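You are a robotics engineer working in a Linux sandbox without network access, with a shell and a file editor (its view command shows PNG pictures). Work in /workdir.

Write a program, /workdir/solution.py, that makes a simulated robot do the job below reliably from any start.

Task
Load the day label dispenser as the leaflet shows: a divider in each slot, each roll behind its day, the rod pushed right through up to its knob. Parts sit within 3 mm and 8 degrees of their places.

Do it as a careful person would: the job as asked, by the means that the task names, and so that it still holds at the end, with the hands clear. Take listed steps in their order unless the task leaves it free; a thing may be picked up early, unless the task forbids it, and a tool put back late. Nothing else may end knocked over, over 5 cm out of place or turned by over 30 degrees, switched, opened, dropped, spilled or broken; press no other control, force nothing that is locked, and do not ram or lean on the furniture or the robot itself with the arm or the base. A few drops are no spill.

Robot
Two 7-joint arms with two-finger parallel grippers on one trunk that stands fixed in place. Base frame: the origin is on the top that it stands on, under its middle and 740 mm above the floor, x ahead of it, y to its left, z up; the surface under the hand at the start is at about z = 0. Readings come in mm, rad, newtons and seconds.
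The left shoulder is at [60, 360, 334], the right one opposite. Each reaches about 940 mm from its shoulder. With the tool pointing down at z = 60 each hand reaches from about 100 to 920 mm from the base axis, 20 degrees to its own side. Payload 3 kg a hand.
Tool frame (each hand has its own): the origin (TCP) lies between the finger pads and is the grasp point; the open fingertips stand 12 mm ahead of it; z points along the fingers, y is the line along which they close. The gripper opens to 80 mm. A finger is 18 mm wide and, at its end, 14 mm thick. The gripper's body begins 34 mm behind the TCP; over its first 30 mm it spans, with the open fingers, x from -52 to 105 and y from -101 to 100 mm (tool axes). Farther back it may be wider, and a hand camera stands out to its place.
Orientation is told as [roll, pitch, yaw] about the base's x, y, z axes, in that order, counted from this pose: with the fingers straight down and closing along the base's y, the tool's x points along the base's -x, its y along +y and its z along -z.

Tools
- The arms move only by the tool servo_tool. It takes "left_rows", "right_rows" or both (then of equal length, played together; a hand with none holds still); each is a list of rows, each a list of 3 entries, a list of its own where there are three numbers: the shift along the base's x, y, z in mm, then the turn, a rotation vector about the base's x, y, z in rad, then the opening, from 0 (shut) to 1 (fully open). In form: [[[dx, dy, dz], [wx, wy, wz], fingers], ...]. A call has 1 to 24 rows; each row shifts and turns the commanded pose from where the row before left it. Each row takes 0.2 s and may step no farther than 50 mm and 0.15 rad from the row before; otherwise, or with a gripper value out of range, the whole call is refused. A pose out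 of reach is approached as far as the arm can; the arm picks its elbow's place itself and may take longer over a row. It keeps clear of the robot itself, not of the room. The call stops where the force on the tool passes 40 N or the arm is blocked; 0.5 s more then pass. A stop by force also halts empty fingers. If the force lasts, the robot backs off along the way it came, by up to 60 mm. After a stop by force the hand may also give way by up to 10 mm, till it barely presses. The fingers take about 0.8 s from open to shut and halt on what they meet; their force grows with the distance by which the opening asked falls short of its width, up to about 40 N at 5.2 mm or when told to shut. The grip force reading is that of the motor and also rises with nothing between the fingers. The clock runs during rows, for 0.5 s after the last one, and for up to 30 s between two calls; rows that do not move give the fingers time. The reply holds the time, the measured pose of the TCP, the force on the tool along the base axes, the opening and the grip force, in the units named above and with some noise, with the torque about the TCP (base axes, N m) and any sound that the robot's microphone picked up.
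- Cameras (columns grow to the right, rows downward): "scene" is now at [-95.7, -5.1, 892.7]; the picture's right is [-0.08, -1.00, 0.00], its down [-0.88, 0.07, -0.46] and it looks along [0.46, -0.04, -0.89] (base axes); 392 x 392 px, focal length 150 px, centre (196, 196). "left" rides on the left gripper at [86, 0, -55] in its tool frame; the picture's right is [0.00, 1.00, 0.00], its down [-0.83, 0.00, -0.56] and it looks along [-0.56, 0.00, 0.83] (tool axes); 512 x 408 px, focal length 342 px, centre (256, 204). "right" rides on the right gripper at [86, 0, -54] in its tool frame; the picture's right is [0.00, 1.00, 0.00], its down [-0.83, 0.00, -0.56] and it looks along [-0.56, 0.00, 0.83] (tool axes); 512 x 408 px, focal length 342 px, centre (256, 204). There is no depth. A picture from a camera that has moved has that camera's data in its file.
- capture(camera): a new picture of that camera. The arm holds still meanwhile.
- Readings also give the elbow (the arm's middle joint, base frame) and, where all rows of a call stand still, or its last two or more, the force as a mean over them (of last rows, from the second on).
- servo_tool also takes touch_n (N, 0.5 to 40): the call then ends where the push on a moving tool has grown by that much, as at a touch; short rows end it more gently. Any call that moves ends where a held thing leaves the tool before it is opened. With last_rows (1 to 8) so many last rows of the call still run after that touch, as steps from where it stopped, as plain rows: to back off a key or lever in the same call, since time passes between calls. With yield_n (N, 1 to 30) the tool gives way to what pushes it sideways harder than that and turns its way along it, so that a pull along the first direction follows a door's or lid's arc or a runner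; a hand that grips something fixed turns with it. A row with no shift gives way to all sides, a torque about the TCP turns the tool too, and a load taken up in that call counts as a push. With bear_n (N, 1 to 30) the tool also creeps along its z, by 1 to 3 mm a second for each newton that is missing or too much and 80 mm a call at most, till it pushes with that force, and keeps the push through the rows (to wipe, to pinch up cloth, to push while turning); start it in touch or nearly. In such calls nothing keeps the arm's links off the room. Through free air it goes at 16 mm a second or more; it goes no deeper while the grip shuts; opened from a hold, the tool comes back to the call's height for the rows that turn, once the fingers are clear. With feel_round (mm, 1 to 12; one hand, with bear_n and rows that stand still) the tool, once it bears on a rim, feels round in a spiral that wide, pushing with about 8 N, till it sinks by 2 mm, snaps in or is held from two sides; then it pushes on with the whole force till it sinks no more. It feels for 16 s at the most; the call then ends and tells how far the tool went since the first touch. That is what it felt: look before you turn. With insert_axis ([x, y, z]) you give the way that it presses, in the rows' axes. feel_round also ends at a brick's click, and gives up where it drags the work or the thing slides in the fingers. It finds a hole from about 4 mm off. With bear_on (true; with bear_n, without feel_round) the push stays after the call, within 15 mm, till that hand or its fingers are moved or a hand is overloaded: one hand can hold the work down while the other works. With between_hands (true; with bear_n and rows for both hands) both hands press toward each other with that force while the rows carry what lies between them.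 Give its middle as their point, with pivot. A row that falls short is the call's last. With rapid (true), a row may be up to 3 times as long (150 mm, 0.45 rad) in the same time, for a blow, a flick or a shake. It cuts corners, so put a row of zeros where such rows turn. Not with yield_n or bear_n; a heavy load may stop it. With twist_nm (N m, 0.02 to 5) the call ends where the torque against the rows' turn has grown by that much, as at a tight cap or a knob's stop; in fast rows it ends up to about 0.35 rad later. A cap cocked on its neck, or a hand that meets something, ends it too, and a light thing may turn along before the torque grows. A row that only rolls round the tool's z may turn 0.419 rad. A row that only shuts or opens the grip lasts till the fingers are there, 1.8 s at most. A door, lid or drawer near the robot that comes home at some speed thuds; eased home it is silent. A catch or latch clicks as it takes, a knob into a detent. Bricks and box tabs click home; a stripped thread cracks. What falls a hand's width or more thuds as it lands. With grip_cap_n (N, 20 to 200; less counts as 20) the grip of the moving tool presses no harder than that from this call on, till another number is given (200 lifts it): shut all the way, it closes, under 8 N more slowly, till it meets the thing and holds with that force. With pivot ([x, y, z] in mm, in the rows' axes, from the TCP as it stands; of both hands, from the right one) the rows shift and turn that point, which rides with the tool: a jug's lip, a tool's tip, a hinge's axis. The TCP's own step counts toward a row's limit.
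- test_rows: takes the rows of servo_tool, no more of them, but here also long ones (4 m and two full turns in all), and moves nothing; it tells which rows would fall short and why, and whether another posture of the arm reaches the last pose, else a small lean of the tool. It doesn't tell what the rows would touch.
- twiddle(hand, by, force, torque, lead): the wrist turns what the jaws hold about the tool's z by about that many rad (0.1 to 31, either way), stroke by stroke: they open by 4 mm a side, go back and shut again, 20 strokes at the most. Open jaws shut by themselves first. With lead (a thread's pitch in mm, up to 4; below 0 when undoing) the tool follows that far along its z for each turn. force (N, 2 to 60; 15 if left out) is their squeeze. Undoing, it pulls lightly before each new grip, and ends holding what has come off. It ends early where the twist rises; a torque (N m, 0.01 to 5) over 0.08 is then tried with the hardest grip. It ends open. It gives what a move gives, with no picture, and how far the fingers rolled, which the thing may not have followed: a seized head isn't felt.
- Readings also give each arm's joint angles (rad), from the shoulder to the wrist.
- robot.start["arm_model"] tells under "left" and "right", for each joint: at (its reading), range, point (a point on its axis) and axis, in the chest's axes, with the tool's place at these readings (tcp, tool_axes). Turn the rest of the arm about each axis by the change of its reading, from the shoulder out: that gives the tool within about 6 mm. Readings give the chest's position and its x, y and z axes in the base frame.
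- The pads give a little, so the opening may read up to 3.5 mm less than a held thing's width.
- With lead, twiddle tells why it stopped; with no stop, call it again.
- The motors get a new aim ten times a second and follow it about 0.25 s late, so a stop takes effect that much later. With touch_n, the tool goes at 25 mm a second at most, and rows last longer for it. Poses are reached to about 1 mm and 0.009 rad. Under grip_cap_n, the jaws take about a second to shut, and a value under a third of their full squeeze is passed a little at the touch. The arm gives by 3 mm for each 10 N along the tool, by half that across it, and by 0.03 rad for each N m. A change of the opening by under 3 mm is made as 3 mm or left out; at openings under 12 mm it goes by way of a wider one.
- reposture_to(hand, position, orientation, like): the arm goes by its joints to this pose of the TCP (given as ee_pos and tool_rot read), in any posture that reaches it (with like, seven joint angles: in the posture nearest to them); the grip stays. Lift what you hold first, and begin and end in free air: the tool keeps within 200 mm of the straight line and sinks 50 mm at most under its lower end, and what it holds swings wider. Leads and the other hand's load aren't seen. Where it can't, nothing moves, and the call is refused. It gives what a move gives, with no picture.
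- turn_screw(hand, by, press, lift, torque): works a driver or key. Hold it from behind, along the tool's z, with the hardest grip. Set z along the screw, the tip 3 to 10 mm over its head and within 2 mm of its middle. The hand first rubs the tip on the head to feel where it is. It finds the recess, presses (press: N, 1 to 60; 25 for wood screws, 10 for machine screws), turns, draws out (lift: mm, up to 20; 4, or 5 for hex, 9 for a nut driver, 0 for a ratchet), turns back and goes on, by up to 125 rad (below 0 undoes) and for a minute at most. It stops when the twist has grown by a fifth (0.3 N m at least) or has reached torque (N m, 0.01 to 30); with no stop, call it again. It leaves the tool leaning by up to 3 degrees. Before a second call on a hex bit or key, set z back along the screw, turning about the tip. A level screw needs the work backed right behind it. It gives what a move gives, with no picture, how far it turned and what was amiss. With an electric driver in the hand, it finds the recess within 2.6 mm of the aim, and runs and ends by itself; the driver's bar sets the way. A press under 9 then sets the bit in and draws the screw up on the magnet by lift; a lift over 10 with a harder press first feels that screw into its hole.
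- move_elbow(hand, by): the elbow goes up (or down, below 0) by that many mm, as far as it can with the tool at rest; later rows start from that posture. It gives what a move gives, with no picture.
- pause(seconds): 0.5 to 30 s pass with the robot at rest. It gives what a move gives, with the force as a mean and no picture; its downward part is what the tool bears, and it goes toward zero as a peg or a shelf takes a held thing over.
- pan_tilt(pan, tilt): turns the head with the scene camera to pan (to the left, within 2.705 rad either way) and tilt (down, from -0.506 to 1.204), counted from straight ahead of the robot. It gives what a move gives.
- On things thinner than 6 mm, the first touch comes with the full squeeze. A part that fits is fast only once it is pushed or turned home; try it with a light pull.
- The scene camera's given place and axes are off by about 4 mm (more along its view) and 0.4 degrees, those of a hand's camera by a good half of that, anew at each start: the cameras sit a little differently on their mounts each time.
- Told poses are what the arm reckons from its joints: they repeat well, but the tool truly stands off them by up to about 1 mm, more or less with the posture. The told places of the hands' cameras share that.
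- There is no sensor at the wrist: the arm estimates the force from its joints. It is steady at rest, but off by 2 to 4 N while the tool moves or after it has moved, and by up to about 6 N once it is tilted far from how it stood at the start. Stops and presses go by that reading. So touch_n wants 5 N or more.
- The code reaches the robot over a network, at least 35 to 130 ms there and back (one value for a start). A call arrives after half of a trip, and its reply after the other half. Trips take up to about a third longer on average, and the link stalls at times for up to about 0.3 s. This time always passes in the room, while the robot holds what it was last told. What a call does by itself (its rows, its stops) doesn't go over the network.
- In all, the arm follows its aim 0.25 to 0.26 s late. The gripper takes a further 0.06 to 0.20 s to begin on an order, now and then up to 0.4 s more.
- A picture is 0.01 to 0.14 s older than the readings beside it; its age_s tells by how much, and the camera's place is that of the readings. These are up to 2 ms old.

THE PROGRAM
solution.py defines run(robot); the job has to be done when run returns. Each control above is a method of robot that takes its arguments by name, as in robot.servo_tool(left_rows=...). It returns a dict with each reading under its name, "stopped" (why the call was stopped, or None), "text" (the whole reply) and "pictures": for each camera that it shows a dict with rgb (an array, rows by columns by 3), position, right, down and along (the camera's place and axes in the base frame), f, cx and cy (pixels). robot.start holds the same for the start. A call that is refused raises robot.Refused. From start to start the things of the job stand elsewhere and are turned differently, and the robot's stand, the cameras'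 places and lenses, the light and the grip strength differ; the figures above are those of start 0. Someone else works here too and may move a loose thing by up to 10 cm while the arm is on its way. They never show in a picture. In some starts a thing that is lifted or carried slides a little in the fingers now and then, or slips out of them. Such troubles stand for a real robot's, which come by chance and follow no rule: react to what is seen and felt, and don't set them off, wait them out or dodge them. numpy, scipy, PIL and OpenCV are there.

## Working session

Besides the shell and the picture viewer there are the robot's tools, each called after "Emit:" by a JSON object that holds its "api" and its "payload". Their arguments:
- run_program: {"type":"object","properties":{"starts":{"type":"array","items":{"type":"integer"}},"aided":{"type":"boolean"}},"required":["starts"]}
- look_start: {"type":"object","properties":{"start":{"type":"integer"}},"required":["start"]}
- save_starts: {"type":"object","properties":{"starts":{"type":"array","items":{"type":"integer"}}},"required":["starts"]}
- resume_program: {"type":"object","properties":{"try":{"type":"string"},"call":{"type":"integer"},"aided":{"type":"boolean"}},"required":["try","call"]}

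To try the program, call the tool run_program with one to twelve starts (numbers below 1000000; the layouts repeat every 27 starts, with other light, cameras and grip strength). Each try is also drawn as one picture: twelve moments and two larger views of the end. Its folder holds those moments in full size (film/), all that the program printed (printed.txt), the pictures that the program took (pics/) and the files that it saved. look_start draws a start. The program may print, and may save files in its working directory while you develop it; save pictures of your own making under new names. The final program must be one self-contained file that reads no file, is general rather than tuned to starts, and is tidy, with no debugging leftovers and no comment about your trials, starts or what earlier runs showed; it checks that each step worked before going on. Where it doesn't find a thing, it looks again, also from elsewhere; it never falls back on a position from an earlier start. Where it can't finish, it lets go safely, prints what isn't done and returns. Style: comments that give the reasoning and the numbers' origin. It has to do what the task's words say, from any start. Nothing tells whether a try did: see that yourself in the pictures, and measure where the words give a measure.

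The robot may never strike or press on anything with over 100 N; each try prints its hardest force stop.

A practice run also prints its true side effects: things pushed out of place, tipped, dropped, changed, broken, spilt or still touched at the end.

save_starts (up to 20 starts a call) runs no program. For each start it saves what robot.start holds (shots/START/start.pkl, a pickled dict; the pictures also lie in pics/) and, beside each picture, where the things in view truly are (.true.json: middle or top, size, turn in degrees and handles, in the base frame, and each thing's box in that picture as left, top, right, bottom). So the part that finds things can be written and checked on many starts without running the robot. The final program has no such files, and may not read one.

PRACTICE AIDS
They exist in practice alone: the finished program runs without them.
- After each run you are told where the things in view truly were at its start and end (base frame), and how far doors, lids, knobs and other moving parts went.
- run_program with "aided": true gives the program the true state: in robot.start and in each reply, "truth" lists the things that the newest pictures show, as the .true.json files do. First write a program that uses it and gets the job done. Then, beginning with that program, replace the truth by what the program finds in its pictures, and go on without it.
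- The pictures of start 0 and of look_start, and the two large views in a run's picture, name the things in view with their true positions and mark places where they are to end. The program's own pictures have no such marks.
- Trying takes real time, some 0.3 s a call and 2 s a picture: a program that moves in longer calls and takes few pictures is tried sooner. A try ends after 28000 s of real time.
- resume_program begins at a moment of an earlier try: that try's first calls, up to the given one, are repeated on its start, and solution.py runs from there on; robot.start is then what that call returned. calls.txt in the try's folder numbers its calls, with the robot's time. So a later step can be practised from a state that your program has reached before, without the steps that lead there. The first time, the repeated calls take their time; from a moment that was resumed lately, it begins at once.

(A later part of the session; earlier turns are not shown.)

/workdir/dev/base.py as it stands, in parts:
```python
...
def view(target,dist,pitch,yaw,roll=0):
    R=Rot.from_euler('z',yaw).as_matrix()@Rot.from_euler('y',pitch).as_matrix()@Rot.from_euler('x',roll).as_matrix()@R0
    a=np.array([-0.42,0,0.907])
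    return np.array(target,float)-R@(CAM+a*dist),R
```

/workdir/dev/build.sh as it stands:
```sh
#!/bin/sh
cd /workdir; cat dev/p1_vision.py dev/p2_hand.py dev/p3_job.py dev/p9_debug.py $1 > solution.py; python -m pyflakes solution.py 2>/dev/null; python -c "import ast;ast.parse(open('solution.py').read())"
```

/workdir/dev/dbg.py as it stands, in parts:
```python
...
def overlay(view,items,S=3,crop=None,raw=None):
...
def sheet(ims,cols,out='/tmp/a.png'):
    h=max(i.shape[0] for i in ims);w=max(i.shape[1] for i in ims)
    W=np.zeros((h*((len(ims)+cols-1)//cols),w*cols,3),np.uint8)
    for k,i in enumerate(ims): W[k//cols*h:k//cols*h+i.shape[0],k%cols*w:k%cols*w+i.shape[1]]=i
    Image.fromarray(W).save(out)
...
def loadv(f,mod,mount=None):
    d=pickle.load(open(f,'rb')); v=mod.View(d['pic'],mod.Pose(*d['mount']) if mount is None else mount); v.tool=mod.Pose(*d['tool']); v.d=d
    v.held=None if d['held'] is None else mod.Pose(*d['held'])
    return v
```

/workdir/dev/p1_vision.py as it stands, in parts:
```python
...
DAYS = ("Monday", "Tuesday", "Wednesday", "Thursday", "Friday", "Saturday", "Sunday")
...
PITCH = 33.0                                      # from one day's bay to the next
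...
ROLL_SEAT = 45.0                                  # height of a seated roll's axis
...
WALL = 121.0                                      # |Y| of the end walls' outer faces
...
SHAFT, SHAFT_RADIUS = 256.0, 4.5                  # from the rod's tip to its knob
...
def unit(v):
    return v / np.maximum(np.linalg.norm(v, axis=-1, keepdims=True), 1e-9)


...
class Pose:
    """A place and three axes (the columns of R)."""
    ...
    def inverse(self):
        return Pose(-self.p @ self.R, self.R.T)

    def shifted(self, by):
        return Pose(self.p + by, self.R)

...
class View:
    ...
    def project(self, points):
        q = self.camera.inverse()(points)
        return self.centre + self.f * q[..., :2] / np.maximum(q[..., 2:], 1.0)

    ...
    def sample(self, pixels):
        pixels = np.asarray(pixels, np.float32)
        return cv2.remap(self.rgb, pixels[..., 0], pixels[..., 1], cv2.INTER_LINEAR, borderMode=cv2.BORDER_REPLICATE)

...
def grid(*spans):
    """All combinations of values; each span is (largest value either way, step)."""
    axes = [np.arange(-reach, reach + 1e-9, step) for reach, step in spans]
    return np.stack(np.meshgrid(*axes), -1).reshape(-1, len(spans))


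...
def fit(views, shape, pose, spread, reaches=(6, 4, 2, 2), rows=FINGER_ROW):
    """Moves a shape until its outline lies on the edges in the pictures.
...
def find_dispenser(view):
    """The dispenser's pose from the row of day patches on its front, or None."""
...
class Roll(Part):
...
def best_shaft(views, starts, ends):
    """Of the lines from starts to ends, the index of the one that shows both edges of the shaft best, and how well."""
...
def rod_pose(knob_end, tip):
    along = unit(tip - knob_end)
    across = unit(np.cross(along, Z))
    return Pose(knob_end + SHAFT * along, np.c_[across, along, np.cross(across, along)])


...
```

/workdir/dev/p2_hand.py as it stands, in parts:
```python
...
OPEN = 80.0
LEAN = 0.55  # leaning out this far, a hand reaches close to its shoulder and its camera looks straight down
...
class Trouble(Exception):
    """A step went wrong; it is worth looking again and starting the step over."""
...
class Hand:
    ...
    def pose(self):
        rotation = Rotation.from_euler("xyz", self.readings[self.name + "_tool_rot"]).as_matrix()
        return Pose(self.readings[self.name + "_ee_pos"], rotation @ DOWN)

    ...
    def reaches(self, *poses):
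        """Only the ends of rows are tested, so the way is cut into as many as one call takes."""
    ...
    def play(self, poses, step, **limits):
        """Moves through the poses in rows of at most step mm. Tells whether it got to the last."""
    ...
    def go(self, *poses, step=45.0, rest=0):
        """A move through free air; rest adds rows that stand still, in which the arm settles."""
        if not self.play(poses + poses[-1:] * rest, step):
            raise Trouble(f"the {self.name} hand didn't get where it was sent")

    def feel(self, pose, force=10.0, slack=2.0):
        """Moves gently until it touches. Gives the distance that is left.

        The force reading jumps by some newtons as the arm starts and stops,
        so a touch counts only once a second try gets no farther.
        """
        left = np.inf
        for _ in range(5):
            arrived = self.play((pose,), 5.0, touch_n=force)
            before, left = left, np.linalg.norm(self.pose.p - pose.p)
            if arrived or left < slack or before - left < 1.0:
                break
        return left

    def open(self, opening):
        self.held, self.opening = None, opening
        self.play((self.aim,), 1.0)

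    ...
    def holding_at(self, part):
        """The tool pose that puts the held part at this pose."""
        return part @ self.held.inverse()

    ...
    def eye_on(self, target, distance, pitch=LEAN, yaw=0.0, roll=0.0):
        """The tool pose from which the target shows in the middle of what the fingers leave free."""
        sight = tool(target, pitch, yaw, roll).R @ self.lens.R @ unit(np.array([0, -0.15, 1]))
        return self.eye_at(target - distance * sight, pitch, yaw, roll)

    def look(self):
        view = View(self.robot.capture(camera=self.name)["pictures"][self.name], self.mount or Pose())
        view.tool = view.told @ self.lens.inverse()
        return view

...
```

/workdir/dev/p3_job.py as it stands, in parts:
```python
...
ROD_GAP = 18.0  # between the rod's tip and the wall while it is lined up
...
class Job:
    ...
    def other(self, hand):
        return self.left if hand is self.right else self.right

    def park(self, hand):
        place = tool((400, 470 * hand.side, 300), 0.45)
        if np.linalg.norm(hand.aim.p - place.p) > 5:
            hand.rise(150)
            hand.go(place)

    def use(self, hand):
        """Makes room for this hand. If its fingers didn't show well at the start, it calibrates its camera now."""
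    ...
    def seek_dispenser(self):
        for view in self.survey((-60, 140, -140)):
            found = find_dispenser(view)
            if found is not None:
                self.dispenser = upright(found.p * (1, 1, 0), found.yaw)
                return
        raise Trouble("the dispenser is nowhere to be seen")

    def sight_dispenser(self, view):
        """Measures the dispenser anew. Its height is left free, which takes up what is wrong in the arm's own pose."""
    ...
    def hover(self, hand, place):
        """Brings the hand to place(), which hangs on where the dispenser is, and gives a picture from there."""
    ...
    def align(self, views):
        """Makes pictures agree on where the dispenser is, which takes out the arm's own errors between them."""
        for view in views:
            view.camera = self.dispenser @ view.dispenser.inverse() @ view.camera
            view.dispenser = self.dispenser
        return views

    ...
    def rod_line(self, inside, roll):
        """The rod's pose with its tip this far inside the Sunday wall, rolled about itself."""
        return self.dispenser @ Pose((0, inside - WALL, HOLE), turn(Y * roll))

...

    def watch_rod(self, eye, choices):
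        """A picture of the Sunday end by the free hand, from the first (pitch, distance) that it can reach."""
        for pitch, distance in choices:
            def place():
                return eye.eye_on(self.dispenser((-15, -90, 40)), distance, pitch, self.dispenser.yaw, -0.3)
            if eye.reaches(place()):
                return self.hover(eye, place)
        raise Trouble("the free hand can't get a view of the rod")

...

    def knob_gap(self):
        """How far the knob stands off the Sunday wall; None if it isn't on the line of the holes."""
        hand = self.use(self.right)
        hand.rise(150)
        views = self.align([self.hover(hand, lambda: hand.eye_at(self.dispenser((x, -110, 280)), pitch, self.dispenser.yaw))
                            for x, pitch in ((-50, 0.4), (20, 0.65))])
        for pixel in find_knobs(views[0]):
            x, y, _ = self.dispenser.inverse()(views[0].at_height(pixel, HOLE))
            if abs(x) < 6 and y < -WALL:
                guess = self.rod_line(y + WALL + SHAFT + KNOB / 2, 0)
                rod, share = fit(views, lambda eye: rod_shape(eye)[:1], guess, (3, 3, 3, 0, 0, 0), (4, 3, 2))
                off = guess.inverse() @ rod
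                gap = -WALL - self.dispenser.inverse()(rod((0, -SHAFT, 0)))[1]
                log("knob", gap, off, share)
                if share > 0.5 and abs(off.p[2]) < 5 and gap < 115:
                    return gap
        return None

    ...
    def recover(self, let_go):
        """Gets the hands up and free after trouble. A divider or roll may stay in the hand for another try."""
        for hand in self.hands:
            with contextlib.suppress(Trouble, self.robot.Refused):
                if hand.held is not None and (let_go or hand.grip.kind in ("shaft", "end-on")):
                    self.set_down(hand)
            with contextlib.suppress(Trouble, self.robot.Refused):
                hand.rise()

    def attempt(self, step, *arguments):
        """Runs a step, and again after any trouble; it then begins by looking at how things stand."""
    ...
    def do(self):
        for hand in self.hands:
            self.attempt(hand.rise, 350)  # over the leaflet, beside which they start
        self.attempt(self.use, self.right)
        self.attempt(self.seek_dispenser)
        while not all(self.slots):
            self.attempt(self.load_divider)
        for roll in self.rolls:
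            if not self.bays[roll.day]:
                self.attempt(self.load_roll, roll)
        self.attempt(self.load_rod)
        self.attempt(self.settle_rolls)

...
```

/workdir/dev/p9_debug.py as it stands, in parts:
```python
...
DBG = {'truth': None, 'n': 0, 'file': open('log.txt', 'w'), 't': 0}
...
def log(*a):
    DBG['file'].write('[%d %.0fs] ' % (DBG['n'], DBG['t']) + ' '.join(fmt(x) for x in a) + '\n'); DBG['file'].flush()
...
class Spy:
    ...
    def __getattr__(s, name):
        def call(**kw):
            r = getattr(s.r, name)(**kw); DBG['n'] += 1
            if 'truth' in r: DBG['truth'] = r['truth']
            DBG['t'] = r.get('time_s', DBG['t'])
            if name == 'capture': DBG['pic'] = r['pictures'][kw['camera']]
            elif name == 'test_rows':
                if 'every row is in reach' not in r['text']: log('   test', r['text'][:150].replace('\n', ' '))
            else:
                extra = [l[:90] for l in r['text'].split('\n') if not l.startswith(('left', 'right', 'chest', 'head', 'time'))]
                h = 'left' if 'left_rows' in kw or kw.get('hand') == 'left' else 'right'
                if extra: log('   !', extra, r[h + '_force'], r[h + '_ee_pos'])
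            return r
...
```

```bash
cd /workdir; python - <<'E'
import re
p='dev/p3_job.py'; s=open(p).read()
old=s[s.index("    def watch_rod("):s.index("    def knob_gap(")]
new='''    def watch_rod(self, eye, pitches):
        """A picture of the Sunday end by the free hand, from as near as the other arm leaves it room."""
        for (distance, roll), pitch in itertools.product(((270, -0.4), (320, -0.5), (370, -0.6)), pitches):
            def place():
                return eye.eye_on(self.dispenser((-15, -90, 40)), distance, pitch, self.dispenser.yaw, roll)
            if eye.reaches(place().shifted(-Y * 30), place()):  # with room to spare, as the other hand will come nearer
                return self.hover(eye, place)
        raise Trouble("the free hand can't get a view of the rod")

    def sight_rod(self, hand):
        """Measures the held rod against the dispenser with the other hand's camera, from above and from the front."""
        eye, reach = self.other(hand), -hand.grip.pose.p[1]
        views = self.align([self.watch_rod(eye, pitches) for pitches in ((LEAN, 0.7), (-0.1, 0.05, 0.2))])
        expected = hand.pose @ hand.held
        rod = rod_pose(expected((0, -SHAFT, 0)), expected.p)
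        # It may have slid or tipped far between the pads; across them it is off only by the arms' own errors.
        slide = unit(np.cross(rod.R[:, 1], hand.pose.R[:, 1]))
        near, far, across = grid((12, 2), (40, 1), (4, 1)).T[:, :, None]
        starts, ends = (point + amount * slide + across * hand.pose.R[:, 1]
                        for point, amount in ((rod((0, -reach, 0)), near), (rod.p, far)))
        best, _ = best_shaft(views, starts, ends)
        along = unit(ends[best] - starts[best])
        guess = rod_pose(starts[best] - along * (SHAFT - reach), starts[best] + along * reach)
        seen, share = fit(views, rod_shape, guess, (3, 1, 3, 0.02, 0, 0.02), (3, 2, 2))
        log("held rod", rod.inverse() @ guess, rod.inverse() @ seen, share)
        if share < 0.45:
            raise Trouble("the held rod doesn't show")
        hand.held = hand.pose.inverse() @ seen @ rod.inverse() @ expected

    def feed_rod(self, hand, roll):
        """Feeds the held rod in until the fingers are 20 from the wall, and lets go."""
        def at(inside):
            return hand.holding_at(self.rod_line(inside, roll))

        eye = self.other(hand)
        self.sight_rod(hand)
        for _ in range(4):
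            hand.go(at(-ROD_GAP), rest=1)
            self.sight_rod(hand)
            hand.go(at(-8), step=10)
            # The dispenser slides at about the force that counts as a touch, so see that it stayed put.
            before, left = self.dispenser, hand.feel(at(14), 8, tries=2)
            seen = self.sight_dispenser(eye.look())
            moved = np.linalg.norm((self.dispenser.p - before.p)[:2])
            log("rod in", left, moved)
            self.park(eye)
            if left < 4 and seen and moved < 3:
                left = hand.feel(at(-hand.grip.pose.p[1] - 20), 8)
                log("rod fed", left)
                if self.dispenser.inverse()((hand.pose @ hand.held).p)[1] + WALL > 145:
                    hand.open(22)
                    hand.go(hand.aim @ Pose((0, 0, -35)), step=20)
                    return
            if not hand.play([at(-ROD_GAP)], 10):
                hand.open(22)  # to lift it now would lift the dispenser
                break
            roll = min(roll + 0.15, 0.62)  # in case it was the arm's reach that ended the feed
        raise Trouble("the rod doesn't go in")

'''
s=s.replace(old,new)
s=s.replace("""        self.attempt(self.use, self.right)
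        self.attempt(self.seek""","""        for hand in self.hands:
            self.attempt(self.use, hand)
        self.attempt(self.seek""")
open(p,'w').write(s)
p='dev/p2_hand.py'; s=open(p).read()
s=s.replace("def feel(self, pose, force=10.0, slack=2.0):","def feel(self, pose, force=10.0, slack=2.0, tries=5):").replace("for _ in range(5):\n            arrived = self.play","for _ in range(tries):\n            arrived = self.play")
open(p,'w').write(s)
p='dev/p9_debug.py'; s=open(p).read()
s=s.replace("log('   test', r['text'][:150].replace('\\n', ' '))","log('   test', r['text'][:150].replace('\\n', ' '), *(DBG.get('arms', ()) if 'other arm' in r['text'] else ()))")
s=s.replace("            if name == 'capture': DBG","            if 'left_elbow' in r: DBG['arms'] = [np.array(r[h + k]) for h in ('left', 'right') for k in ('_ee_pos', '_elbow', '_joint angles')]\n            if name == 'capture': DBG")
s=s.replace("extra = [l[:90] for l in r['text'].split('\\n') if not l.startswith(('left', 'right', 'chest', 'head', 'time'))]","extra = [l[:90] for l in r['text'].split('\\n') if not l.startswith(('left', 'right', 'chest', 'head', 'time', 'stops so far'))]")
open(p,'w').write(s)
E
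cat > dev/e_rod.py <<'E'
OFF = 2.0
def do(self):
    self.slots = [True] * 6; self.bays = [True] * 7
    for hand in self.hands:
        if hand.width < 79: hand.open(OPEN)
    self.use(self.left); self.use(self.right); self.seek_dispenser()
    self.attempt(self.load_rod)
    self.attempt(self.settle_rolls)
Job.do = do
_wr = Job.watch_rod
def watch_rod(self, *a):
    v = _wr(self, *a); log('   arms', *DBG['arms']); return v
Job.watch_rod = watch_rod
E
sh dev/build.sh dev/e_rod.py
```

```text
(no output)
```

Emit:
{"api": "resume_program", "payload": {"try": "017_start18", "call": 353, "aided": true}}

```text
start 18: the program ran to its end; ended at 563 s after 157 calls; force stops 0; side effects: none; picture: runs/020_start18/film.png
truly, at the start (base frame, mm): day label dispenser middle [358.0, -74.0, 33.0], turned -88.0 degrees; monday label roll middle [357.0, 198.0, 31.0], turned -90.0 degrees; tuesday label roll middle [232.0, 186.0, 31.0], turned -90.0 degrees; wednesday label roll middle [234.0, 313.0, 31.0], turned -18.0 degrees; thursday label roll middle [357.0, 136.0, 31.0], turned -90.0 degrees; friday label roll middle [232.0, 244.0, 31.0], turned -90.0 degrees; saturday label roll middle [357.0, 260.0, 31.0], turned -90.0 degrees; sunday label roll middle [232.0, 128.0, 31.0], turned -90.0 degrees; roll divider middle [232.0, -295.0, 36.0], turned -90.0 degrees; roll divider middle [232.0, -345.0, 36.0], turned -90.0 degrees; roll divider middle [347.0, -345.0, 36.0], turned -90.0 degrees; roll divider middle [347.0, -395.0, 36.0], turned -90.0 degrees; dispenser rod middle [339.0, -518.0, 17.0], turned 160.0 degrees; day label leaflet middle [597.0, -90.0, 133.0], turned -90.0 degrees; black divider tray middle [327.0, -395.0, 10.0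], turned -90.0 degrees; white roll tray middle [327.0, 215.0, 6.0], turned -90.0 degrees
truly, at the end (base frame, mm): day label dispenser middle [358.0, -73.0, 33.0], turned -88.0 degrees; monday label roll middle [363.0, 26.0, 45.0], turned -88.0 degrees; tuesday label roll middle [367.0, -7.0, 45.0], turned -88.0 degrees; wednesday label roll middle [367.0, -40.0, 45.0], turned -88.0 degrees; thursday label roll middle [368.0, -72.0, 45.0], turned -88.0 degrees; friday label roll middle [365.0, -106.0, 45.0], turned -88.0 degrees; saturday label roll middle [371.0, -139.0, 45.0], turned -88.0 degrees; sunday label roll middle [372.0, -172.0, 45.0], turned -88.0 degrees; roll divider middle [369.0, -123.0, 37.0], turned -88.0 degrees; roll divider middle [369.0, -156.0, 37.0], turned -88.0 degrees; roll divider middle [366.0, -57.0, 37.0], turned -88.0 degrees; roll divider middle [367.0, -90.0, 37.0], turned -88.0 degrees; dispenser rod middle [368.0, -80.0, 44.0], turned -88.0 degrees; black divider tray middle [327.0, -395.0, 10.0], turned -90.0 degrees; white roll tray middle [327.0, 215.0, 6.0], turned -90.0 degrees
Trouble: the fingers missed the part.
Trouble: the fingers missed the part.
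The dispenser is loaded.
```

```bash
cd /workdir; cut -c1-330 runs/020_start18/log.txt
```

```text
[16 379s] rod guess <[ 472.1  -563.98   18.  ] [  -0.    -0.  -109.5]> 6.61
[21 382s] rod <[ 471.39 -566.63   19.19] [   0.6    -0.83 -110.14]> 6.57 0.76
[23 382s] rod plan 172 0.00 1 0.00
[25 388s]    ! ['stopped in row 7 (right hand): the force on the tool changed by as much as was asked; the '] [-1.2, -0.5, 4.3] [309.4, -507.6, 24.3]
[26 389s]    ! ['stopped in row 2 (right hand): the force on the tool changed by as much as was asked; the '] [-0.7, -0.9, 2.6] [309.3, -507.9, 24.3]
[26 389s] felt 7.77
[28 392s] TROUBLE the fingers missed the part
[31 395s] dispenser <[366.46 -73.36  -0.47] [0.   0.   1.71]> 1.00
[33 396s] dispenser <[366.12 -73.26  -0.77] [0.   0.   1.74]> 0.97
[36 398s] rod guess <[ 471.24 -563.11   18.  ] [  -0.    -0.  -109.5]> 6.73
[41 402s] rod <[ 471.41 -566.63   18.89] [   0.55   -0.77 -110.15]> 6.76 0.76
[42 402s]    test right hand would fall short: row 13, 14 (row 13: joint 4, 7 at its end (1 is at the shoulder); short by 29.0 mm and 0.0 rad; another posture of the ar
[44 402s] rod plan 172 0.10 -1 0.00
[47 411s]    ! ['stopped in row 7 (right hand): the force on the tool changed by as much as was asked; the '] [-0.8, -1.6, 1.4] [310.2, -508.6, 24.9]
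[48 412s]    ! ['stopped in row 2 (right hand): the force on the tool changed by as much as was asked; the '] [0.2, -1.5, 1.1] [310.3, -508.4, 24.9]
[48 412s] felt 8.49
[50 414s] TROUBLE the fingers missed the part
[53 420s] dispenser <[366.23 -73.45  -0.52] [0.   0.   1.65]> 1.00
[55 421s] dispenser <[366.07 -73.23  -0.73] [0.   0.   1.77]> 0.98
[58 424s] rod guess <[ 471.66 -563.66   18.  ] [  -0.    -0.  -109.5]> 6.67
[63 426s]    off right [-1.4 -0.6 -1.3] [0.    0.    0.001]
[63 426s] rod <[ 471.48 -566.78   19.12] [   0.42   -0.6  -110.15]> 6.79 0.77
[65 426s] rod plan 200 0.00 1 0.00
[67 432s] felt 0.70
[74 446s] dispenser <[365.21 -73.2   -0.59] [0.   0.   1.73]> 1.00
[74 446s]    arms [415.8 -87.5 204.8] [310.  382.  542.9] [-0.405  0.764  1.236  2.096 -0.063  0.833  0.935] [ 377.1 -411.7   44.2] [ 200.  -281.   618.1] [-2.276 -0.298  2.396  2.822  1.159  0.223 -2.609]
[77 448s] dispenser <[364.66 -73.41  -2.21] [0.   0.   1.67]> 1.00
[77 448s]    arms [301.4 -90.2 210. ] [140.9 316.  647.2] [-0.593  0.148  1.618  2.602 -0.148  0.152  1.148] [ 377.1 -411.6   44.2] [ 200.  -281.   618.1] [-2.274 -0.298  2.396  2.822  1.159  0.223 -2.609]
[77 448s] held rod <[-2.   -0.02 -0.01] [0.57 0.   0.  ]> <[-2.61 -1.24 -1.75] [-0.23 -0.    0.21]> 0.86
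[81 451s] dispenser <[365.25 -73.2   -0.82] [0.   0.   1.75]> 1.00
[81 451s]    arms [414.5 -87.1 203.5] [308.  382.  544.8] [-0.403  0.756  1.232  2.105 -0.047  0.824  0.922] [ 377.3 -410.5   43.8] [ 201.1 -282.1  618.1] [-2.283 -0.298  2.403  2.82   1.171  0.229 -2.621]
[84 453s] dispenser <[364.41 -73.29  -1.96] [0.   0.   1.65]> 1.00
[84 453s]    arms [301.3 -90.7 209.3] [142.9 314.9 647. ] [-0.574  0.15   1.597  2.604 -0.157  0.143  1.155] [ 377.  -410.5   43.8] [ 201.1 -282.1  618.1] [-2.283 -0.298  2.402  2.82   1.173  0.229 -2.623]
[84 453s] held rod <[-0.01 -0.01  2.  ] [0.57 0.   0.  ]> <[ 0.18 -0.51 -0.36] [-0.09  0.   -0.07]> 0.85
[87 456s] dispenser <[364.43 -73.19  -1.94] [0.   0.   1.67]> 1.00
[87 456s] rod in 1.00 0.10
[90 467s]    ! ['stopped in row 10 (right hand): the force on the tool changed by as much as was asked; the'] [-4.2, -0.2, 0.7] [372.0, -213.6, 44.5]
[91 468s] rod fed 0.94
[96 475s] dispenser <[366.07 -73.36  -0.49] [0.   0.   1.73]> 1.00
[98 477s] dispenser <[366.26 -73.37  -0.67] [0.   0.   1.77]> 0.98
[98 477s] knob 74.44 <[ 1.28 -1.42 -2.37] [0. 0. 0.]> 0.70
[102 488s]    ! ['stopped in row 18 (right hand): the force on the tool changed by as much as was asked; the'] [-1.3, -2.5, 0.4] [369.9, -230.4, 47.0]
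[103 489s]    ! ['stopped in row 1 (right hand): the force on the tool changed by as much as was asked; the '] [-1.2, -1.6, -0.1] [370.6, -230.2, 47.4]
[103 489s] rod pushed 0.00 2.48
[107 496s] dispenser <[366.34 -73.14  -0.53] [0.   0.   1.77]> 0.99
[109 497s] dispenser <[366.81 -73.19  -0.49] [0.   0.   1.74]> 0.96
[109 497s] knob 3.51 <[ 1.   -0.74 -1.12] [0. 0. 0.]> 0.67
[113 505s]    ! ['stopped in row 4 (right hand): the force on the tool changed by as much as was asked; the '] [1.3, -3.1, 0.4] [370.9, -230.1, 48.1]
[114 506s]    ! ['stopped in row 1 (right hand): the force on the tool changed by as much as was asked; the '] [1.7, -2.6, 0.5] [370.9, -229.9, 48.1]
[114 506s] rod pushed 0.00 2.36
[118 513s] dispenser <[366.47 -73.45  -0.38] [0.   0.   1.77]> 1.00
[120 514s] dispenser <[365.88 -73.21  -0.59] [0.   0.   1.77]> 0.97
[120 514s] knob 3.37 <[ 1.   -0.62 -1.42] [0. 0. 0.]> 0.67
[124 522s] rod pushed 0.00 2.76
[128 528s] dispenser <[366.23 -73.3   -0.81] [0.   0.   1.83]> 1.00
[130 530s]    off right [-1.9 -1.6  1.1] [ 0.007 -0.001  0.002]
[130 530s] dispenser <[366.24 -73.09  -0.42] [0.   0.   1.75]> 0.96
[130 530s] knob 0.87 <[ 0.98  1.8  -1.8 ] [0. 0. 0.]> 0.65
[133 535s] dispenser <[365.92 -73.39  -0.4 ] [0.   0.   1.87]> 1.00
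[133 535s] bay 0 <[1.23 1.74 0.  ] [0.   0.   0.11]> 0.86 True
[143 551s]    off left [-2.2 -0.  -0. ] [-0.009  0.007  0.001]
[143 551s] dispenser <[365.72 -73.44  -0.6 ] [0.   0.   1.86]> 1.00
[143 551s] bay 0 <[0.72 0.33 0.  ] [ 0.    0.   -0.35]> 0.86 True
[145 552s] dispenser <[365.85 -73.22  -0.26] [0.   0.   1.91]> 1.00
[145 552s] bay 1 <[ 1.18 -0.01  0.  ] [0.   0.   0.21]> 0.83 True
[147 553s] dispenser <[365.96 -73.47  -0.57] [0.   0.   1.89]> 1.00
[147 553s] bay 2 <[0.91 0.13 0.  ] [0.   0.   0.19]> 0.84 True
[149 554s] dispenser <[365.86 -73.26  -0.59] [0.   0.   1.88]> 1.00
[149 554s] bay 3 <[1.67 0.88 0.  ] [ 0.    0.   -0.03]> 0.64 True
[151 556s] dispenser <[365.71 -73.34  -0.48] [0.   0.   1.93]> 1.00
[151 556s] bay 4 <[ 0.73 -0.01  0.  ] [ 0.    0.   -0.07]> 0.61 True
[153 556s] dispenser <[365.72 -73.22  -0.56] [0.   0.   1.92]> 0.99
[153 556s] bay 5 <[1.43 0.7  0.  ] [0.   0.   0.07]> 0.86 True
[155 558s] dispenser <[366.52 -72.95  -1.38] [0.   0.   1.94]> 1.00
[155 558s] bay 6 <[1.49 0.01 0.  ] [0.   0.   0.03]> 0.68 True
[157 563s]   TRUE day label dispenser [-8.9 -0.  33. ] 0.00 0
[157 563s]   TRUE tuesday label roll [ 2.4 65.6 45. ] 0.00 23
[157 563s]   TRUE wednesday label roll [ 1.2 32.7 45. ] 0.00 18
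[157 563s]   TRUE thursday label roll [ 1.1  0.7 45. ] 0.00 36
[157 563s]   TRUE friday label roll [ -3.1 -33.2  45. ] 0.00 36
[157 563s]   TRUE saturday label roll [  1.8 -66.4  45. ] 0.00 20
[157 563s]   TRUE sunday label roll [  1.6 -99.4  45. ] 0.00 21
[157 563s]   TRUE roll divider [-0.2 48.7 37. ] 0.00 0
[157 563s]   TRUE roll divider [  0.3 -50.4  37. ] 0.00 0
[157 563s]   TRUE roll divider [ -0.8 -83.3  37. ] 0.00 0
[157 563s]   TRUE roll divider [-0.3 15.7 37. ] 0.00 0
[157 563s]   TRUE roll divider [ -0.5 -17.3  37. ] 0.00 0
[157 563s]   TRUE dispenser rod [ 0.8 -7.3 44. ] 0.00 0
```

View /workdir/runs/020_start18/film.png

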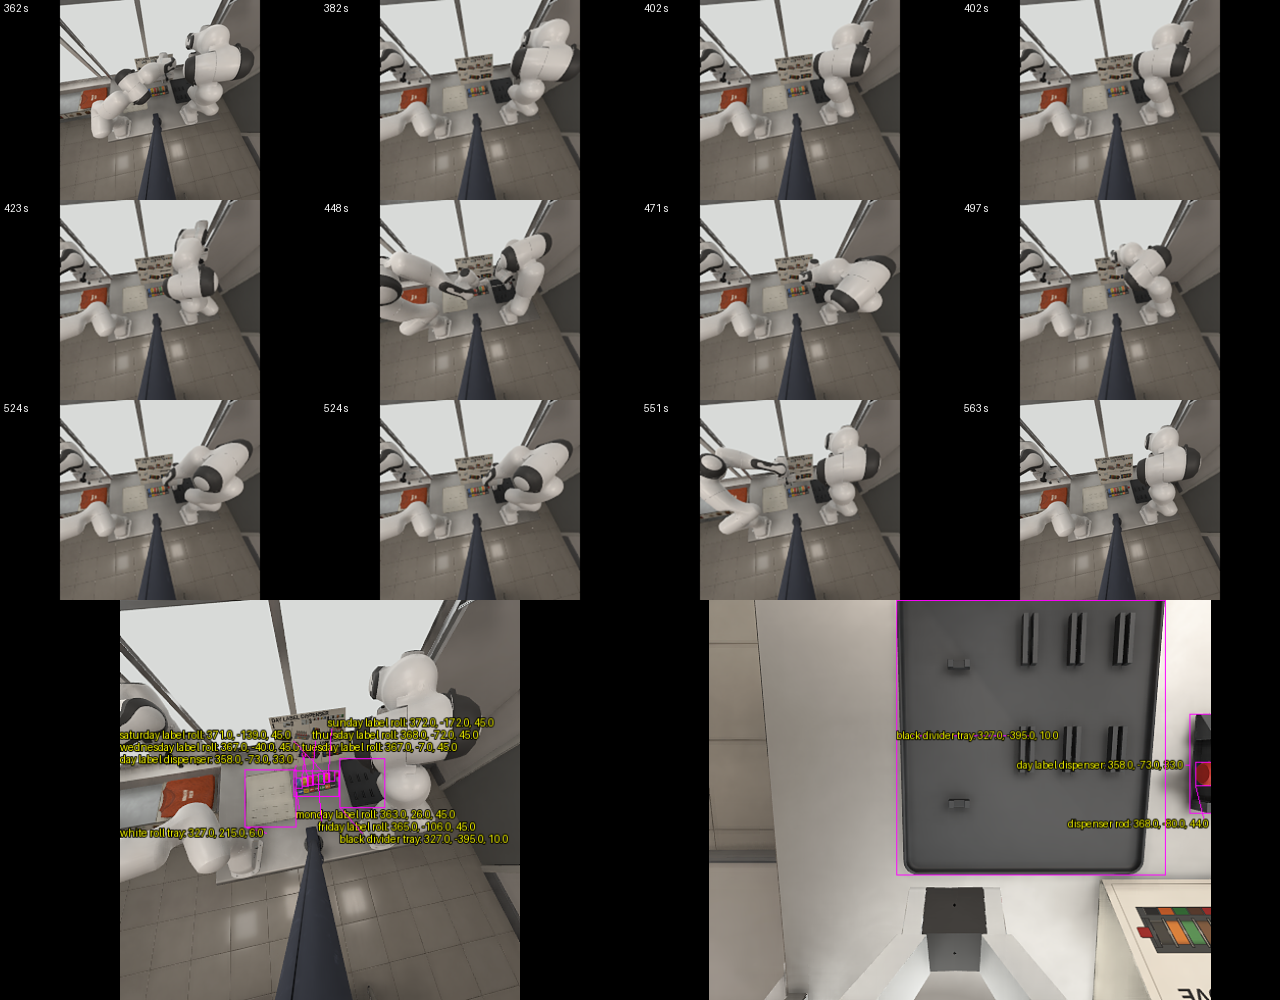

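```bash
cd /workdir; grep -h "TRUE dispenser rod" runs/*/log.txt | cut -c1-100; grep -h "rod pushed\|pushed" runs/0[01]*/log.txt | head -20; cat dev/dbg.py; cat dev/t14.py
```

```text
[163 197s]   TRUE dispenser rod [  45.5576 -382.1863   18.    ] 279.00 0
[144 185s]   TRUE dispenser rod [ 125.2598 -361.598    18.    ] -75.00 0
[145 354s]   TRUE dispenser rod [  -1.9935 -280.7798   44.    ] 0.00 35
[154 187s]   TRUE dispenser rod [ -43.4187 -444.0658   17.    ] 248.00 1
[294 382s]   TRUE dispenser rod [-0.7751 -7.1404 44.    ] 0.00 45
[271 362s]   TRUE dispenser rod [   0.2213 -280.46     43.    ] 0.00 1
[219 269s]   TRUE dispenser rod [ -55.6303 -392.6083   18.    ] 268.00 0
[232 284s]   TRUE dispenser rod [  39.9236 -368.4919   18.    ] -86.00 0
[208 263s]   TRUE dispenser rod [-123.7823 -363.2796   18.    ] -108.00 0
[234 305s]   TRUE dispenser rod [ -83.2708 -382.3205   18.    ] -96.00 0
[260 330s]   TRUE dispenser rod [ -69.5171 -389.1215   18.    ] -92.00 0
[159 171s]   TRUE dispenser rod [  45.714 -383.174   18.   ] -81.00 0
[157 182s]   TRUE dispenser rod [  39.9934 -369.4894   18.    ] -86.00 0
[115 139s]   TRUE dispenser rod [   8.3175 -368.9032   18.    ] 275.00 0
[255 297s]   TRUE dispenser rod [  17.5797 -350.0055   13.    ] -83.00 2
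[241 286s]   TRUE dispenser rod [  35.0684 -407.5056   17.    ] 94.00 0
[480 521s]   TRUE dispenser rod [ -22.9848 -163.5959  178.    ] -26.00 68
[463 472s]   TRUE dispenser rod [ -43.3838 -443.0664   17.    ] 248.00 1
[382 740s]   TRUE dispenser rod [   0.6 -277.9   21. ] -1.00 90
[224 562s]   TRUE dispenser rod [  -7.9 -278.2   19. ] -5.00 43
[157 563s]   TRUE dispenser rod [ 0.8 -7.3 44. ] 0.00 0
[290 374s] rod pushed 2.60
import numpy as np, cv2
from PIL import Image
def overlay(view,items,S=3,crop=None,raw=None):
    im=cv2.resize(np.clip(view.rgb,0,255).astype(np.uint8) if raw is None else raw,None,fx=S,fy=S,interpolation=cv2.INTER_CUBIC)
    allp=[]
    for shape,pose,rows in items:
        P,uv,n,w=view.outline(shape,pose,rows)
        if not len(P): continue
        off,h=view.steps(uv,n,w,2); allp.append(uv)
        for p,o,hh,nn in zip(uv,off,h,n):
            c=(0,255,0) if hh>4 and abs(o)<1 else (255,0,255) if hh>4 else (0,255,255)
            cv2.circle(im,tuple(np.round(((p+.5)*S-.5)*16).astype(int)),16,c,-1,cv2.LINE_AA,4)
    if crop and allp:
        a=np.concatenate(allp); c=(a.min(0)+a.max(0))/2*S; w,h=crop
        im=cv2.getRectSubPix(im,(w,h),(float(round(c[0]))+.5,float(round(c[1]))+.5))
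    return im[::-1,::-1]
def sheet(ims,cols,out='/tmp/a.png'):
    h=max(i.shape[0] for i in ims);w=max(i.shape[1] for i in ims)
    W=np.zeros((h*((len(ims)+cols-1)//cols),w*cols,3),np.uint8)
    for k,i in enumerate(ims): W[k//cols*h:k//cols*h+i.shape[0],k%cols*w:k%cols*w+i.shape[1]]=i
    Image.fromarray(W).save(out)
import pickle
def loadv(f,mod,mount=None):
    d=pickle.load(open(f,'rb')); v=mod.View(d['pic'],mod.Pose(*d['mount']) if mount is None else mount); v.tool=mod.Pose(*d['tool']); v.d=d
    v.held=None if d['held'] is None else mod.Pose(*d['held'])
    return v
import sys,numpy as np
import p1_vision as V
from p1_vision import *
from dbg import *
np.set_printoptions(suppress=True,precision=3,linewidth=200)
ims=[]
for f in sys.argv[1:]:
    v=loadv(f,V); print(f,v.d['hand'],v.d['mount'][0],Rotation.from_matrix(v.d['mount'][1]).as_rotvec())
    D=find_dispenser(v); print(D.p)
    ims.append(overlay(v,[(label_shape,D,280)],2))
sheet(ims,2)
```

```bash
cd /workdir/dev; ls ../runs/020_start18/*.pkl | tail -14; cat > t15.py <<'E'
import sys,numpy as np
import p1_vision as V
from p1_vision import *
from dbg import *
np.set_printoptions(suppress=True,precision=2,linewidth=200)
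ims=[]
for a in sys.argv[1:]:
    f,day=a.split(':'); day=int(day)
    v=loadv(f,V); D=find_dispenser(v); roll=Roll(day)
    bay=D@Pose((0,(3-day)*PITCH,ROLL_SEAT))
    pose,share=fit([v],roll.shape,bay,(3,3,0,0,0,0.1),(6,3,2))
    print(f,day,(bay.inverse()@pose).p,share)
    ims.append(overlay(v,[(roll.shape,pose,280)],4,crop=(400,560)))
sheet(ims,3)
E
R=../runs/020_start18; python t15.py $R/v151.pkl:4 $R/v149.pkl:4 $R/v153.pkl:4 $R/v149.pkl:3 $R/v145.pkl:1 $R/v155.pkl:6
```

```text
../runs/020_start18/v107.pkl
../runs/020_start18/v109.pkl
../runs/020_start18/v118.pkl
../runs/020_start18/v120.pkl
../runs/020_start18/v128.pkl
../runs/020_start18/v130.pkl
../runs/020_start18/v133.pkl
../runs/020_start18/v143.pkl
../runs/020_start18/v145.pkl
../runs/020_start18/v147.pkl
../runs/020_start18/v149.pkl
../runs/020_start18/v151.pkl
../runs/020_start18/v153.pkl
../runs/020_start18/v155.pkl
../runs/020_start18/v151.pkl 4 [0.68 0.   0.  ] 0.6138613861386139
../runs/020_start18/v149.pkl 4 [-2.28 -0.75  0.  ] 0.49056603773584906
../runs/020_start18/v153.pkl 4 [0.49 0.56 0.  ] 0.36792452830188677
../runs/020_start18/v149.pkl 3 [1.66 0.88 0.  ] 0.6435643564356436
../runs/020_start18/v145.pkl 1 [1.17 0.01 0.  ] 0.8217821782178217
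../runs/020_start18/v155.pkl 6 [1.48 0.01 0.  ] 0.68
```

View /tmp/a.png

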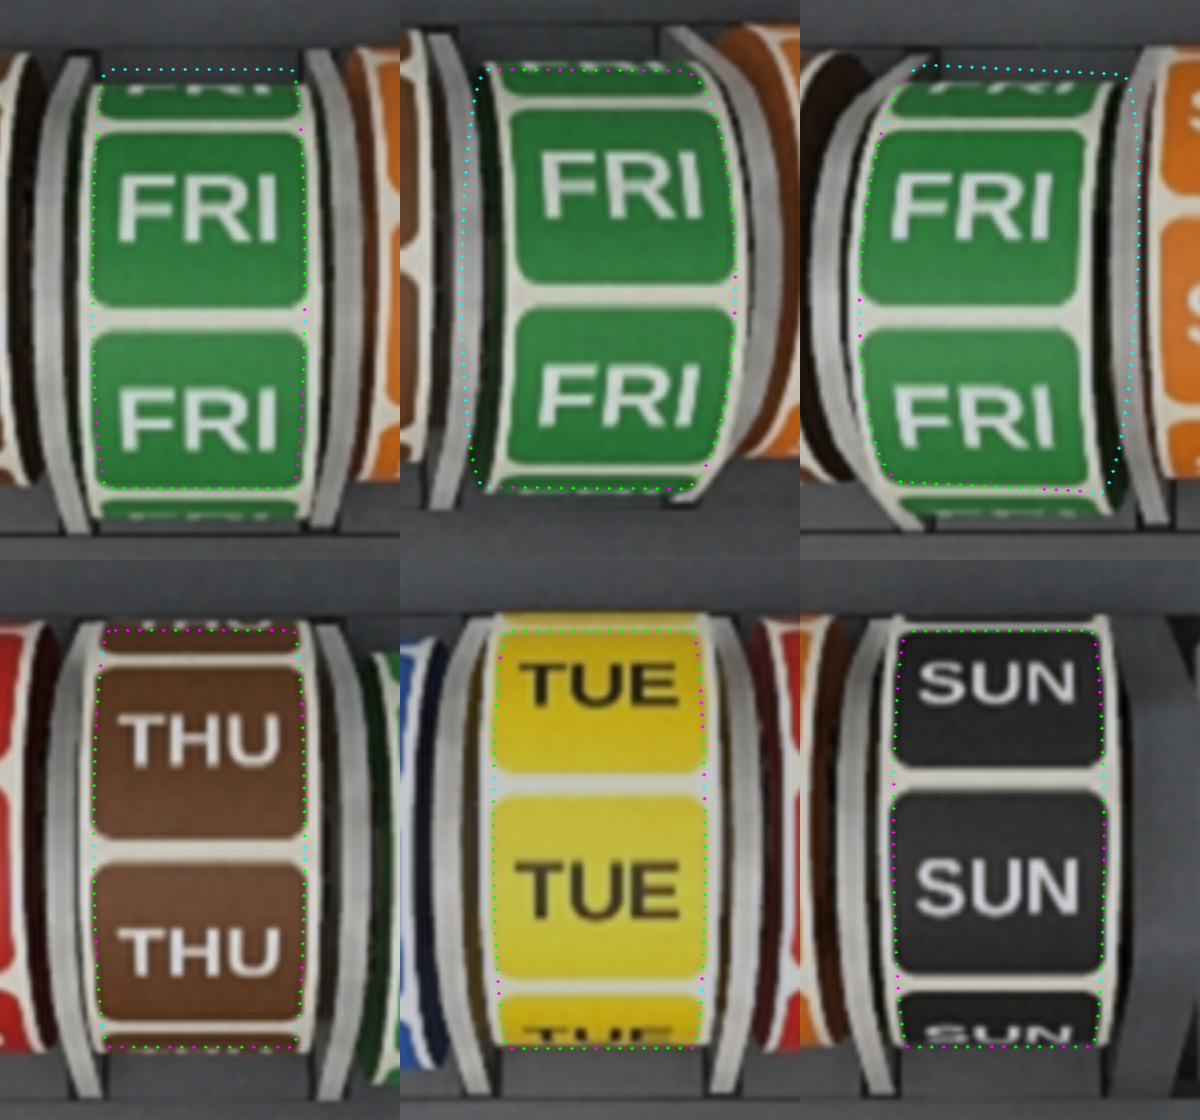

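```bash
cd /workdir/dev; cat > t16.py <<'E'
import sys,re,glob,numpy as np
import p1_vision as V
from p1_vision import *
from dbg import *
np.set_printoptions(suppress=True,precision=2,linewidth=200)
def ends(view,bay):
    across=unit(np.cross(Y,bay.inverse()(view.camera.p)))
    s=np.arange(-32,32.01,0.25)
    pts=s[:,None,None]*across+np.arange(-12.5,12.6,0.5)[:,None]*Y
    b=view.sample(view.project(bay(pts))).max((1,2))
    lo=max(b[0],b[-1]); hi=np.median(b)
    ins=s[b>lo+0.3*(hi-lo)]
    if not len(ins): return 0,0,lo,hi
    return (ins[0]+ins[-1])/2, ins[-1]-ins[0], lo, hi
rows=[]
for d in sys.argv[1:]:
  for l in open(d+'/log.txt'):
    m=re.match(r'\[(\d+) \d+s\] bay (\d) ',l)
    if not m: continue
    f=d+'/v%03d.pkl'%int(m[1]); day=int(m[2])
    v=loadv(f,V); D=find_dispenser(v); roll=Roll(day)
    if D is None: print('no D',f); continue
    bay=D@Pose((0,(3-day)*PITCH,ROLL_SEAT))
    pose,share=fit([v],roll.shape,bay,(3,3,0,0,0,0.1),(6,3,2))
    T=[t for t in v.d['truth'] if t['name'].startswith(DAYS[day].lower())]
    tr=bay.inverse()(T[0]['centre']) if T else np.zeros(3)*np.nan
    e=ends(v,bay)
    p2,s2=fit([v],roll.shape,bay@Pose((e[0],0,0)),(0,3,0,0,0,0.1),(6,3,2))
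    print(f[8:],day,'fit',(bay.inverse()@pose).p[:2],'%.2f'%share,'ends',np.array(e),'refit',(bay.inverse()@p2).p[:2],'%.2f'%s2,'true',tr)
E
python t16.py ../runs/020_* ../runs/017_*
```

```text
020_start18/v133.pkl 0 fit [1.22 1.75] 0.85 ends [  2.5   55.    87.32 196.48] refit [2.5  1.75] 0.57 true [3.36 1.34 0.41]
020_start18/v143.pkl 0 fit [0.72 0.33] 0.85 ends [ -0.5   55.5   79.38 164.44] refit [-0.5   0.32] 0.62 true [0.52 0.47 0.6 ]
020_start18/v145.pkl 1 fit [1.17 0.01] 0.82 ends [  2.5   55.    72.63 195.07] refit [ 2.5  -0.02] 0.58 true [3.35 0.15 0.25]
020_start18/v147.pkl 2 fit [0.91 0.13] 0.84 ends [  1.75  55.5   72.05 171.17] refit [1.75 0.14] 0.58 true [2.14 0.42 0.57]
020_start18/v149.pkl 3 fit [1.66 0.88] 0.64 ends [  1.88  55.25  76.46 165.38] refit [1.88 0.88] 0.60 true [2.18 1.19 0.58]
020_start18/v151.pkl 4 fit [0.68 0.  ] 0.61 ends [ -2.25  55.5   69.2  132.34] refit [-2.25 -0.02] 0.69 true [-1.82  0.39  0.46]
020_start18/v153.pkl 5 fit [1.41 0.69] 0.85 ends [  2.5   55.    67.33 193.84] refit [2.5  0.69] 0.60 true [3.05 0.08 0.54]
020_start18/v155.pkl 6 fit [1.48 0.01] 0.68 ends [-0.62 61.75 74.88 75.32] refit [-0.62  0.03] 0.37 true [ 2.13 -0.17  1.38]
017_start17/v188.pkl 0 fit [-1.81 -0.56] 0.75 ends [ -2.38  55.75  72.98 169.21] refit [-2.38 -0.56] 0.66 true [-4.14 -0.97  0.21]
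017_start17/v212.pkl 1 fit [0.79 0.16] 0.64 ends [  1.    55.5   68.85 200.3 ] refit [1.   0.15] 0.69 true [-0.79 -0.29  0.17]
017_start17/v237.pkl 2 fit [1.01 0.28] 0.84 ends [  2.38  55.25  78.68 175.87] refit [2.38 0.26] 0.63 true [ 0.31 -1.07  0.19]
017_start17/v262.pkl 3 fit [1.35 1.49] 0.66 ends [  0.12  55.25  69.39 172.59] refit [0.12 1.46] 0.50 true [-1.91  0.47  0.27]
017_start17/v272.pkl 3 fit [1.28 0.02] 0.80 ends [ -0.75  61.    68.39 109.07] refit [-0.75  0.05] 0.39 true [-0.2  -1.23  0.23]
017_start17/v296.pkl 4 fit [1.05 0.04] 0.78 ends [  2.38  55.75  76.24 137.66] refit [2.37 0.03] 0.56 true [ 0.11 -0.29  0.41]
017_start17/v321.pkl 5 fit [1.48 0.25] 0.63 ends [  2.12  55.75  83.97 203.05] refit [2.12 0.28] 0.62 true [-0.3  -0.61  0.63]
017_start17/v345.pkl 6 fit [1.37 0.52] 0.51 ends [-0.38 62.25 68.64 93.73] refit [-0.38  0.52] 0.33 true [ 0.23 -0.74  1.09]
017_start17/v349.pkl 6 fit [1.35 0.53] 0.53 ends [ 2.75 56.   73.26 98.19] refit [2.75 0.57] 0.33 true [ 0.43 -0.8   0.7 ]
017_start17/v403.pkl 6 fit [0.26 0.04] 0.48 ends [  2.25  55.    79.32 194.72] refit [2.25 0.04] 0.36 true [ 2.58  2.8  -1.89]
017_start17/v405.pkl 6 fit [1.19 0.61] 0.73 ends [  2.88  55.75  83.38 139.23] refit [2.87 0.6 ] 0.63 true [ 2.83 -0.   -0.48]
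017_start18/v184.pkl 0 fit [ 1.05 -0.24] 0.67 ends [  2.62  55.25  72.87 158.42] refit [ 2.63 -0.26] 0.63 true [ 2.42 -0.4   0.54]
017_start18/v209.pkl 1 fit [1.13 0.09] 0.72 ends [  2.38  55.25  66.34 195.68] refit [2.37 0.07] 0.60 true [ 2.33 -0.56  0.32]
017_start18/v246.pkl 2 fit [ 0.28 -2.11] 0.81 ends [  1.25  55.    74.91 205.46] refit [ 1.25 -2.14] 0.59 true [ 1.26 -2.74  0.45]
017_start18/v256.pkl 2 fit [ 0.87 -0.31] 0.85 ends [  1.75  55.    71.97 169.52] refit [ 1.75 -0.29] 0.58 true [ 1.15 -0.59  0.66]
017_start18/v280.pkl 3 fit [1.04 0.48] 0.62 ends [  1.5   55.5   78.45 114.75] refit [1.5  0.46] 0.49 true [1.19 0.31 0.7 ]
017_start18/v304.pkl 4 fit [ 0.14 -0.61] 0.71 ends [  0.    55.5   79.18 157.55] refit [ 0.  -0.6] 0.72 true [-0.76 -0.57  0.88]
017_start18/v328.pkl 5 fit [ 1.33 -0.19] 0.70 ends [  2.75  55.    77.33 194.35] refit [ 2.75 -0.2 ] 0.46 true [ 2.39 -0.79  0.91]
017_start18/v353.pkl 6 fit [ 1.37 -0.05] 0.64 ends [ 3.5  57.   67.57 61.45] refit [3.5  0.03] 0.73 true [2.04 0.23 0.64]
```

```bash
cd /workdir/dev; sed -i 's/ins=s\[b>lo+0.3\*(hi-lo)\]/ins=s[b>lo+30]/' t16.py; python t16.py ../runs/020_* ../runs/017_* | cut -c1-110 | awk '{print $1,$2,$0}' | sed 's/fit.*ends/ends/' | cut -c1-130
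```

```text
020_start18/v133.pkl 0 020_start18/v133.pkl 0 ends [  2.5   55.    87.32 196.48] refit [2.5  1.75] 0.57 true [3.
020_start18/v143.pkl 0 020_start18/v143.pkl 0 ends [ -0.5   55.5   79.38 164.44] refit [-0.5   0.32] 0.62 true [
020_start18/v145.pkl 1 020_start18/v145.pkl 1 ends [  2.5   55.5   72.63 195.07] refit [ 2.5  -0.02] 0.58 true [
020_start18/v147.pkl 2 020_start18/v147.pkl 2 ends [  1.75  55.5   72.05 171.17] refit [1.75 0.14] 0.58 true [2.
020_start18/v149.pkl 3 020_start18/v149.pkl 3 ends [  1.88  55.25  76.46 165.38] refit [1.88 0.88] 0.60 true [2.
020_start18/v151.pkl 4 020_start18/v151.pkl 4 ends [ -2.25  55.5   69.2  132.34] refit [-2.25 -0.02] 0.69 true [
020_start18/v153.pkl 5 020_start18/v153.pkl 5 ends [  2.5   55.    67.33 193.84] refit [2.5  0.69] 0.60 true [3.
020_start18/v155.pkl 6 020_start18/v155.pkl 6 ends [ 2.5  55.   74.88 75.32] refit [2.5  0.05] 0.54 true [ 2.13 
017_start17/v188.pkl 0 017_start17/v188.pkl 0 ends [ -2.38  55.75  72.98 169.21] refit [-2.38 -0.56] 0.66 true
017_start17/v212.pkl 1 017_start17/v212.pkl 1 ends [  0.88  55.75  68.85 200.3 ] refit [0.87 0.15] 0.66 true [-0
017_start17/v237.pkl 2 017_start17/v237.pkl 2 ends [  2.38  55.25  78.68 175.87] refit [2.38 0.26] 0.63 true [ 0
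017_start17/v262.pkl 3 017_start17/v262.pkl 3 ends [  0.    55.5   69.39 172.59] refit [0.  1.5] 0.50 true [-1.9
017_start17/v272.pkl 3 017_start17/v272.pkl 3 ends [  2.    55.5   68.39 109.07] refit [2.   0.04] 0.55 true [-0
017_start17/v296.pkl 4 017_start17/v296.pkl 4 ends [  2.38  55.25  76.24 137.66] refit [2.37 0.03] 0.56 true [ 0
017_start17/v321.pkl 5 017_start17/v321.pkl 5 ends [  2.12  55.75  83.97 203.05] refit [2.12 0.28] 0.62 true [-0
017_start17/v345.pkl 6 017_start17/v345.pkl 6 ends [ 2.62 55.75 68.64 93.73] refit [2.62 0.53] 0.31 true [ 0.23 
017_start17/v349.pkl 6 017_start17/v349.pkl 6 ends [ 2.88 55.75 73.26 98.19] refit [2.87 0.58] 0.36 true [ 0.43 
017_start17/v403.pkl 6 017_start17/v403.pkl 6 ends [  2.38  55.25  79.32 194.72] refit [2.38 0.02] 0.35 true [ 2
017_start17/v405.pkl 6 017_start17/v405.pkl 6 ends [  2.75  55.5   83.38 139.23] refit [2.75 0.62] 0.62 true [ 2
017_start18/v184.pkl 0 017_start18/v184.pkl 0 ends [  2.5   55.    72.87 158.42] refit [ 2.5  -0.25] 0.63 true
017_start18/v209.pkl 1 017_start18/v209.pkl 1 ends [  2.38  55.25  66.34 195.68] refit [2.37 0.07] 0.60 true [ 2
017_start18/v246.pkl 2 017_start18/v246.pkl 2 ends [  1.25  55.    74.91 205.46] refit [ 1.25 -2.14] 0.59 true
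017_start18/v256.pkl 2 017_start18/v256.pkl 2 ends [  1.75  55.    71.97 169.52] refit [ 1.75 -0.29] 0.58 true
017_start18/v280.pkl 3 017_start18/v280.pkl 3 ends [  1.62  55.25  78.45 114.75] refit [1.63 0.49] 0.55 true [1.
017_start18/v304.pkl 4 017_start18/v304.pkl 4 ends [ -0.12  55.25  79.18 157.55] refit [-0.13 -0.62] 0.69 true
017_start18/v328.pkl 5 017_start18/v328.pkl 5 ends [  2.62  55.25  77.33 194.35] refit [ 2.62 -0.22] 0.51 true
017_start18/v353.pkl 6 017_start18/v353.pkl 6 ends [ 2.75 55.   67.57 61.45] refit [ 2.75 -0.03] 0.50 true [2.
```

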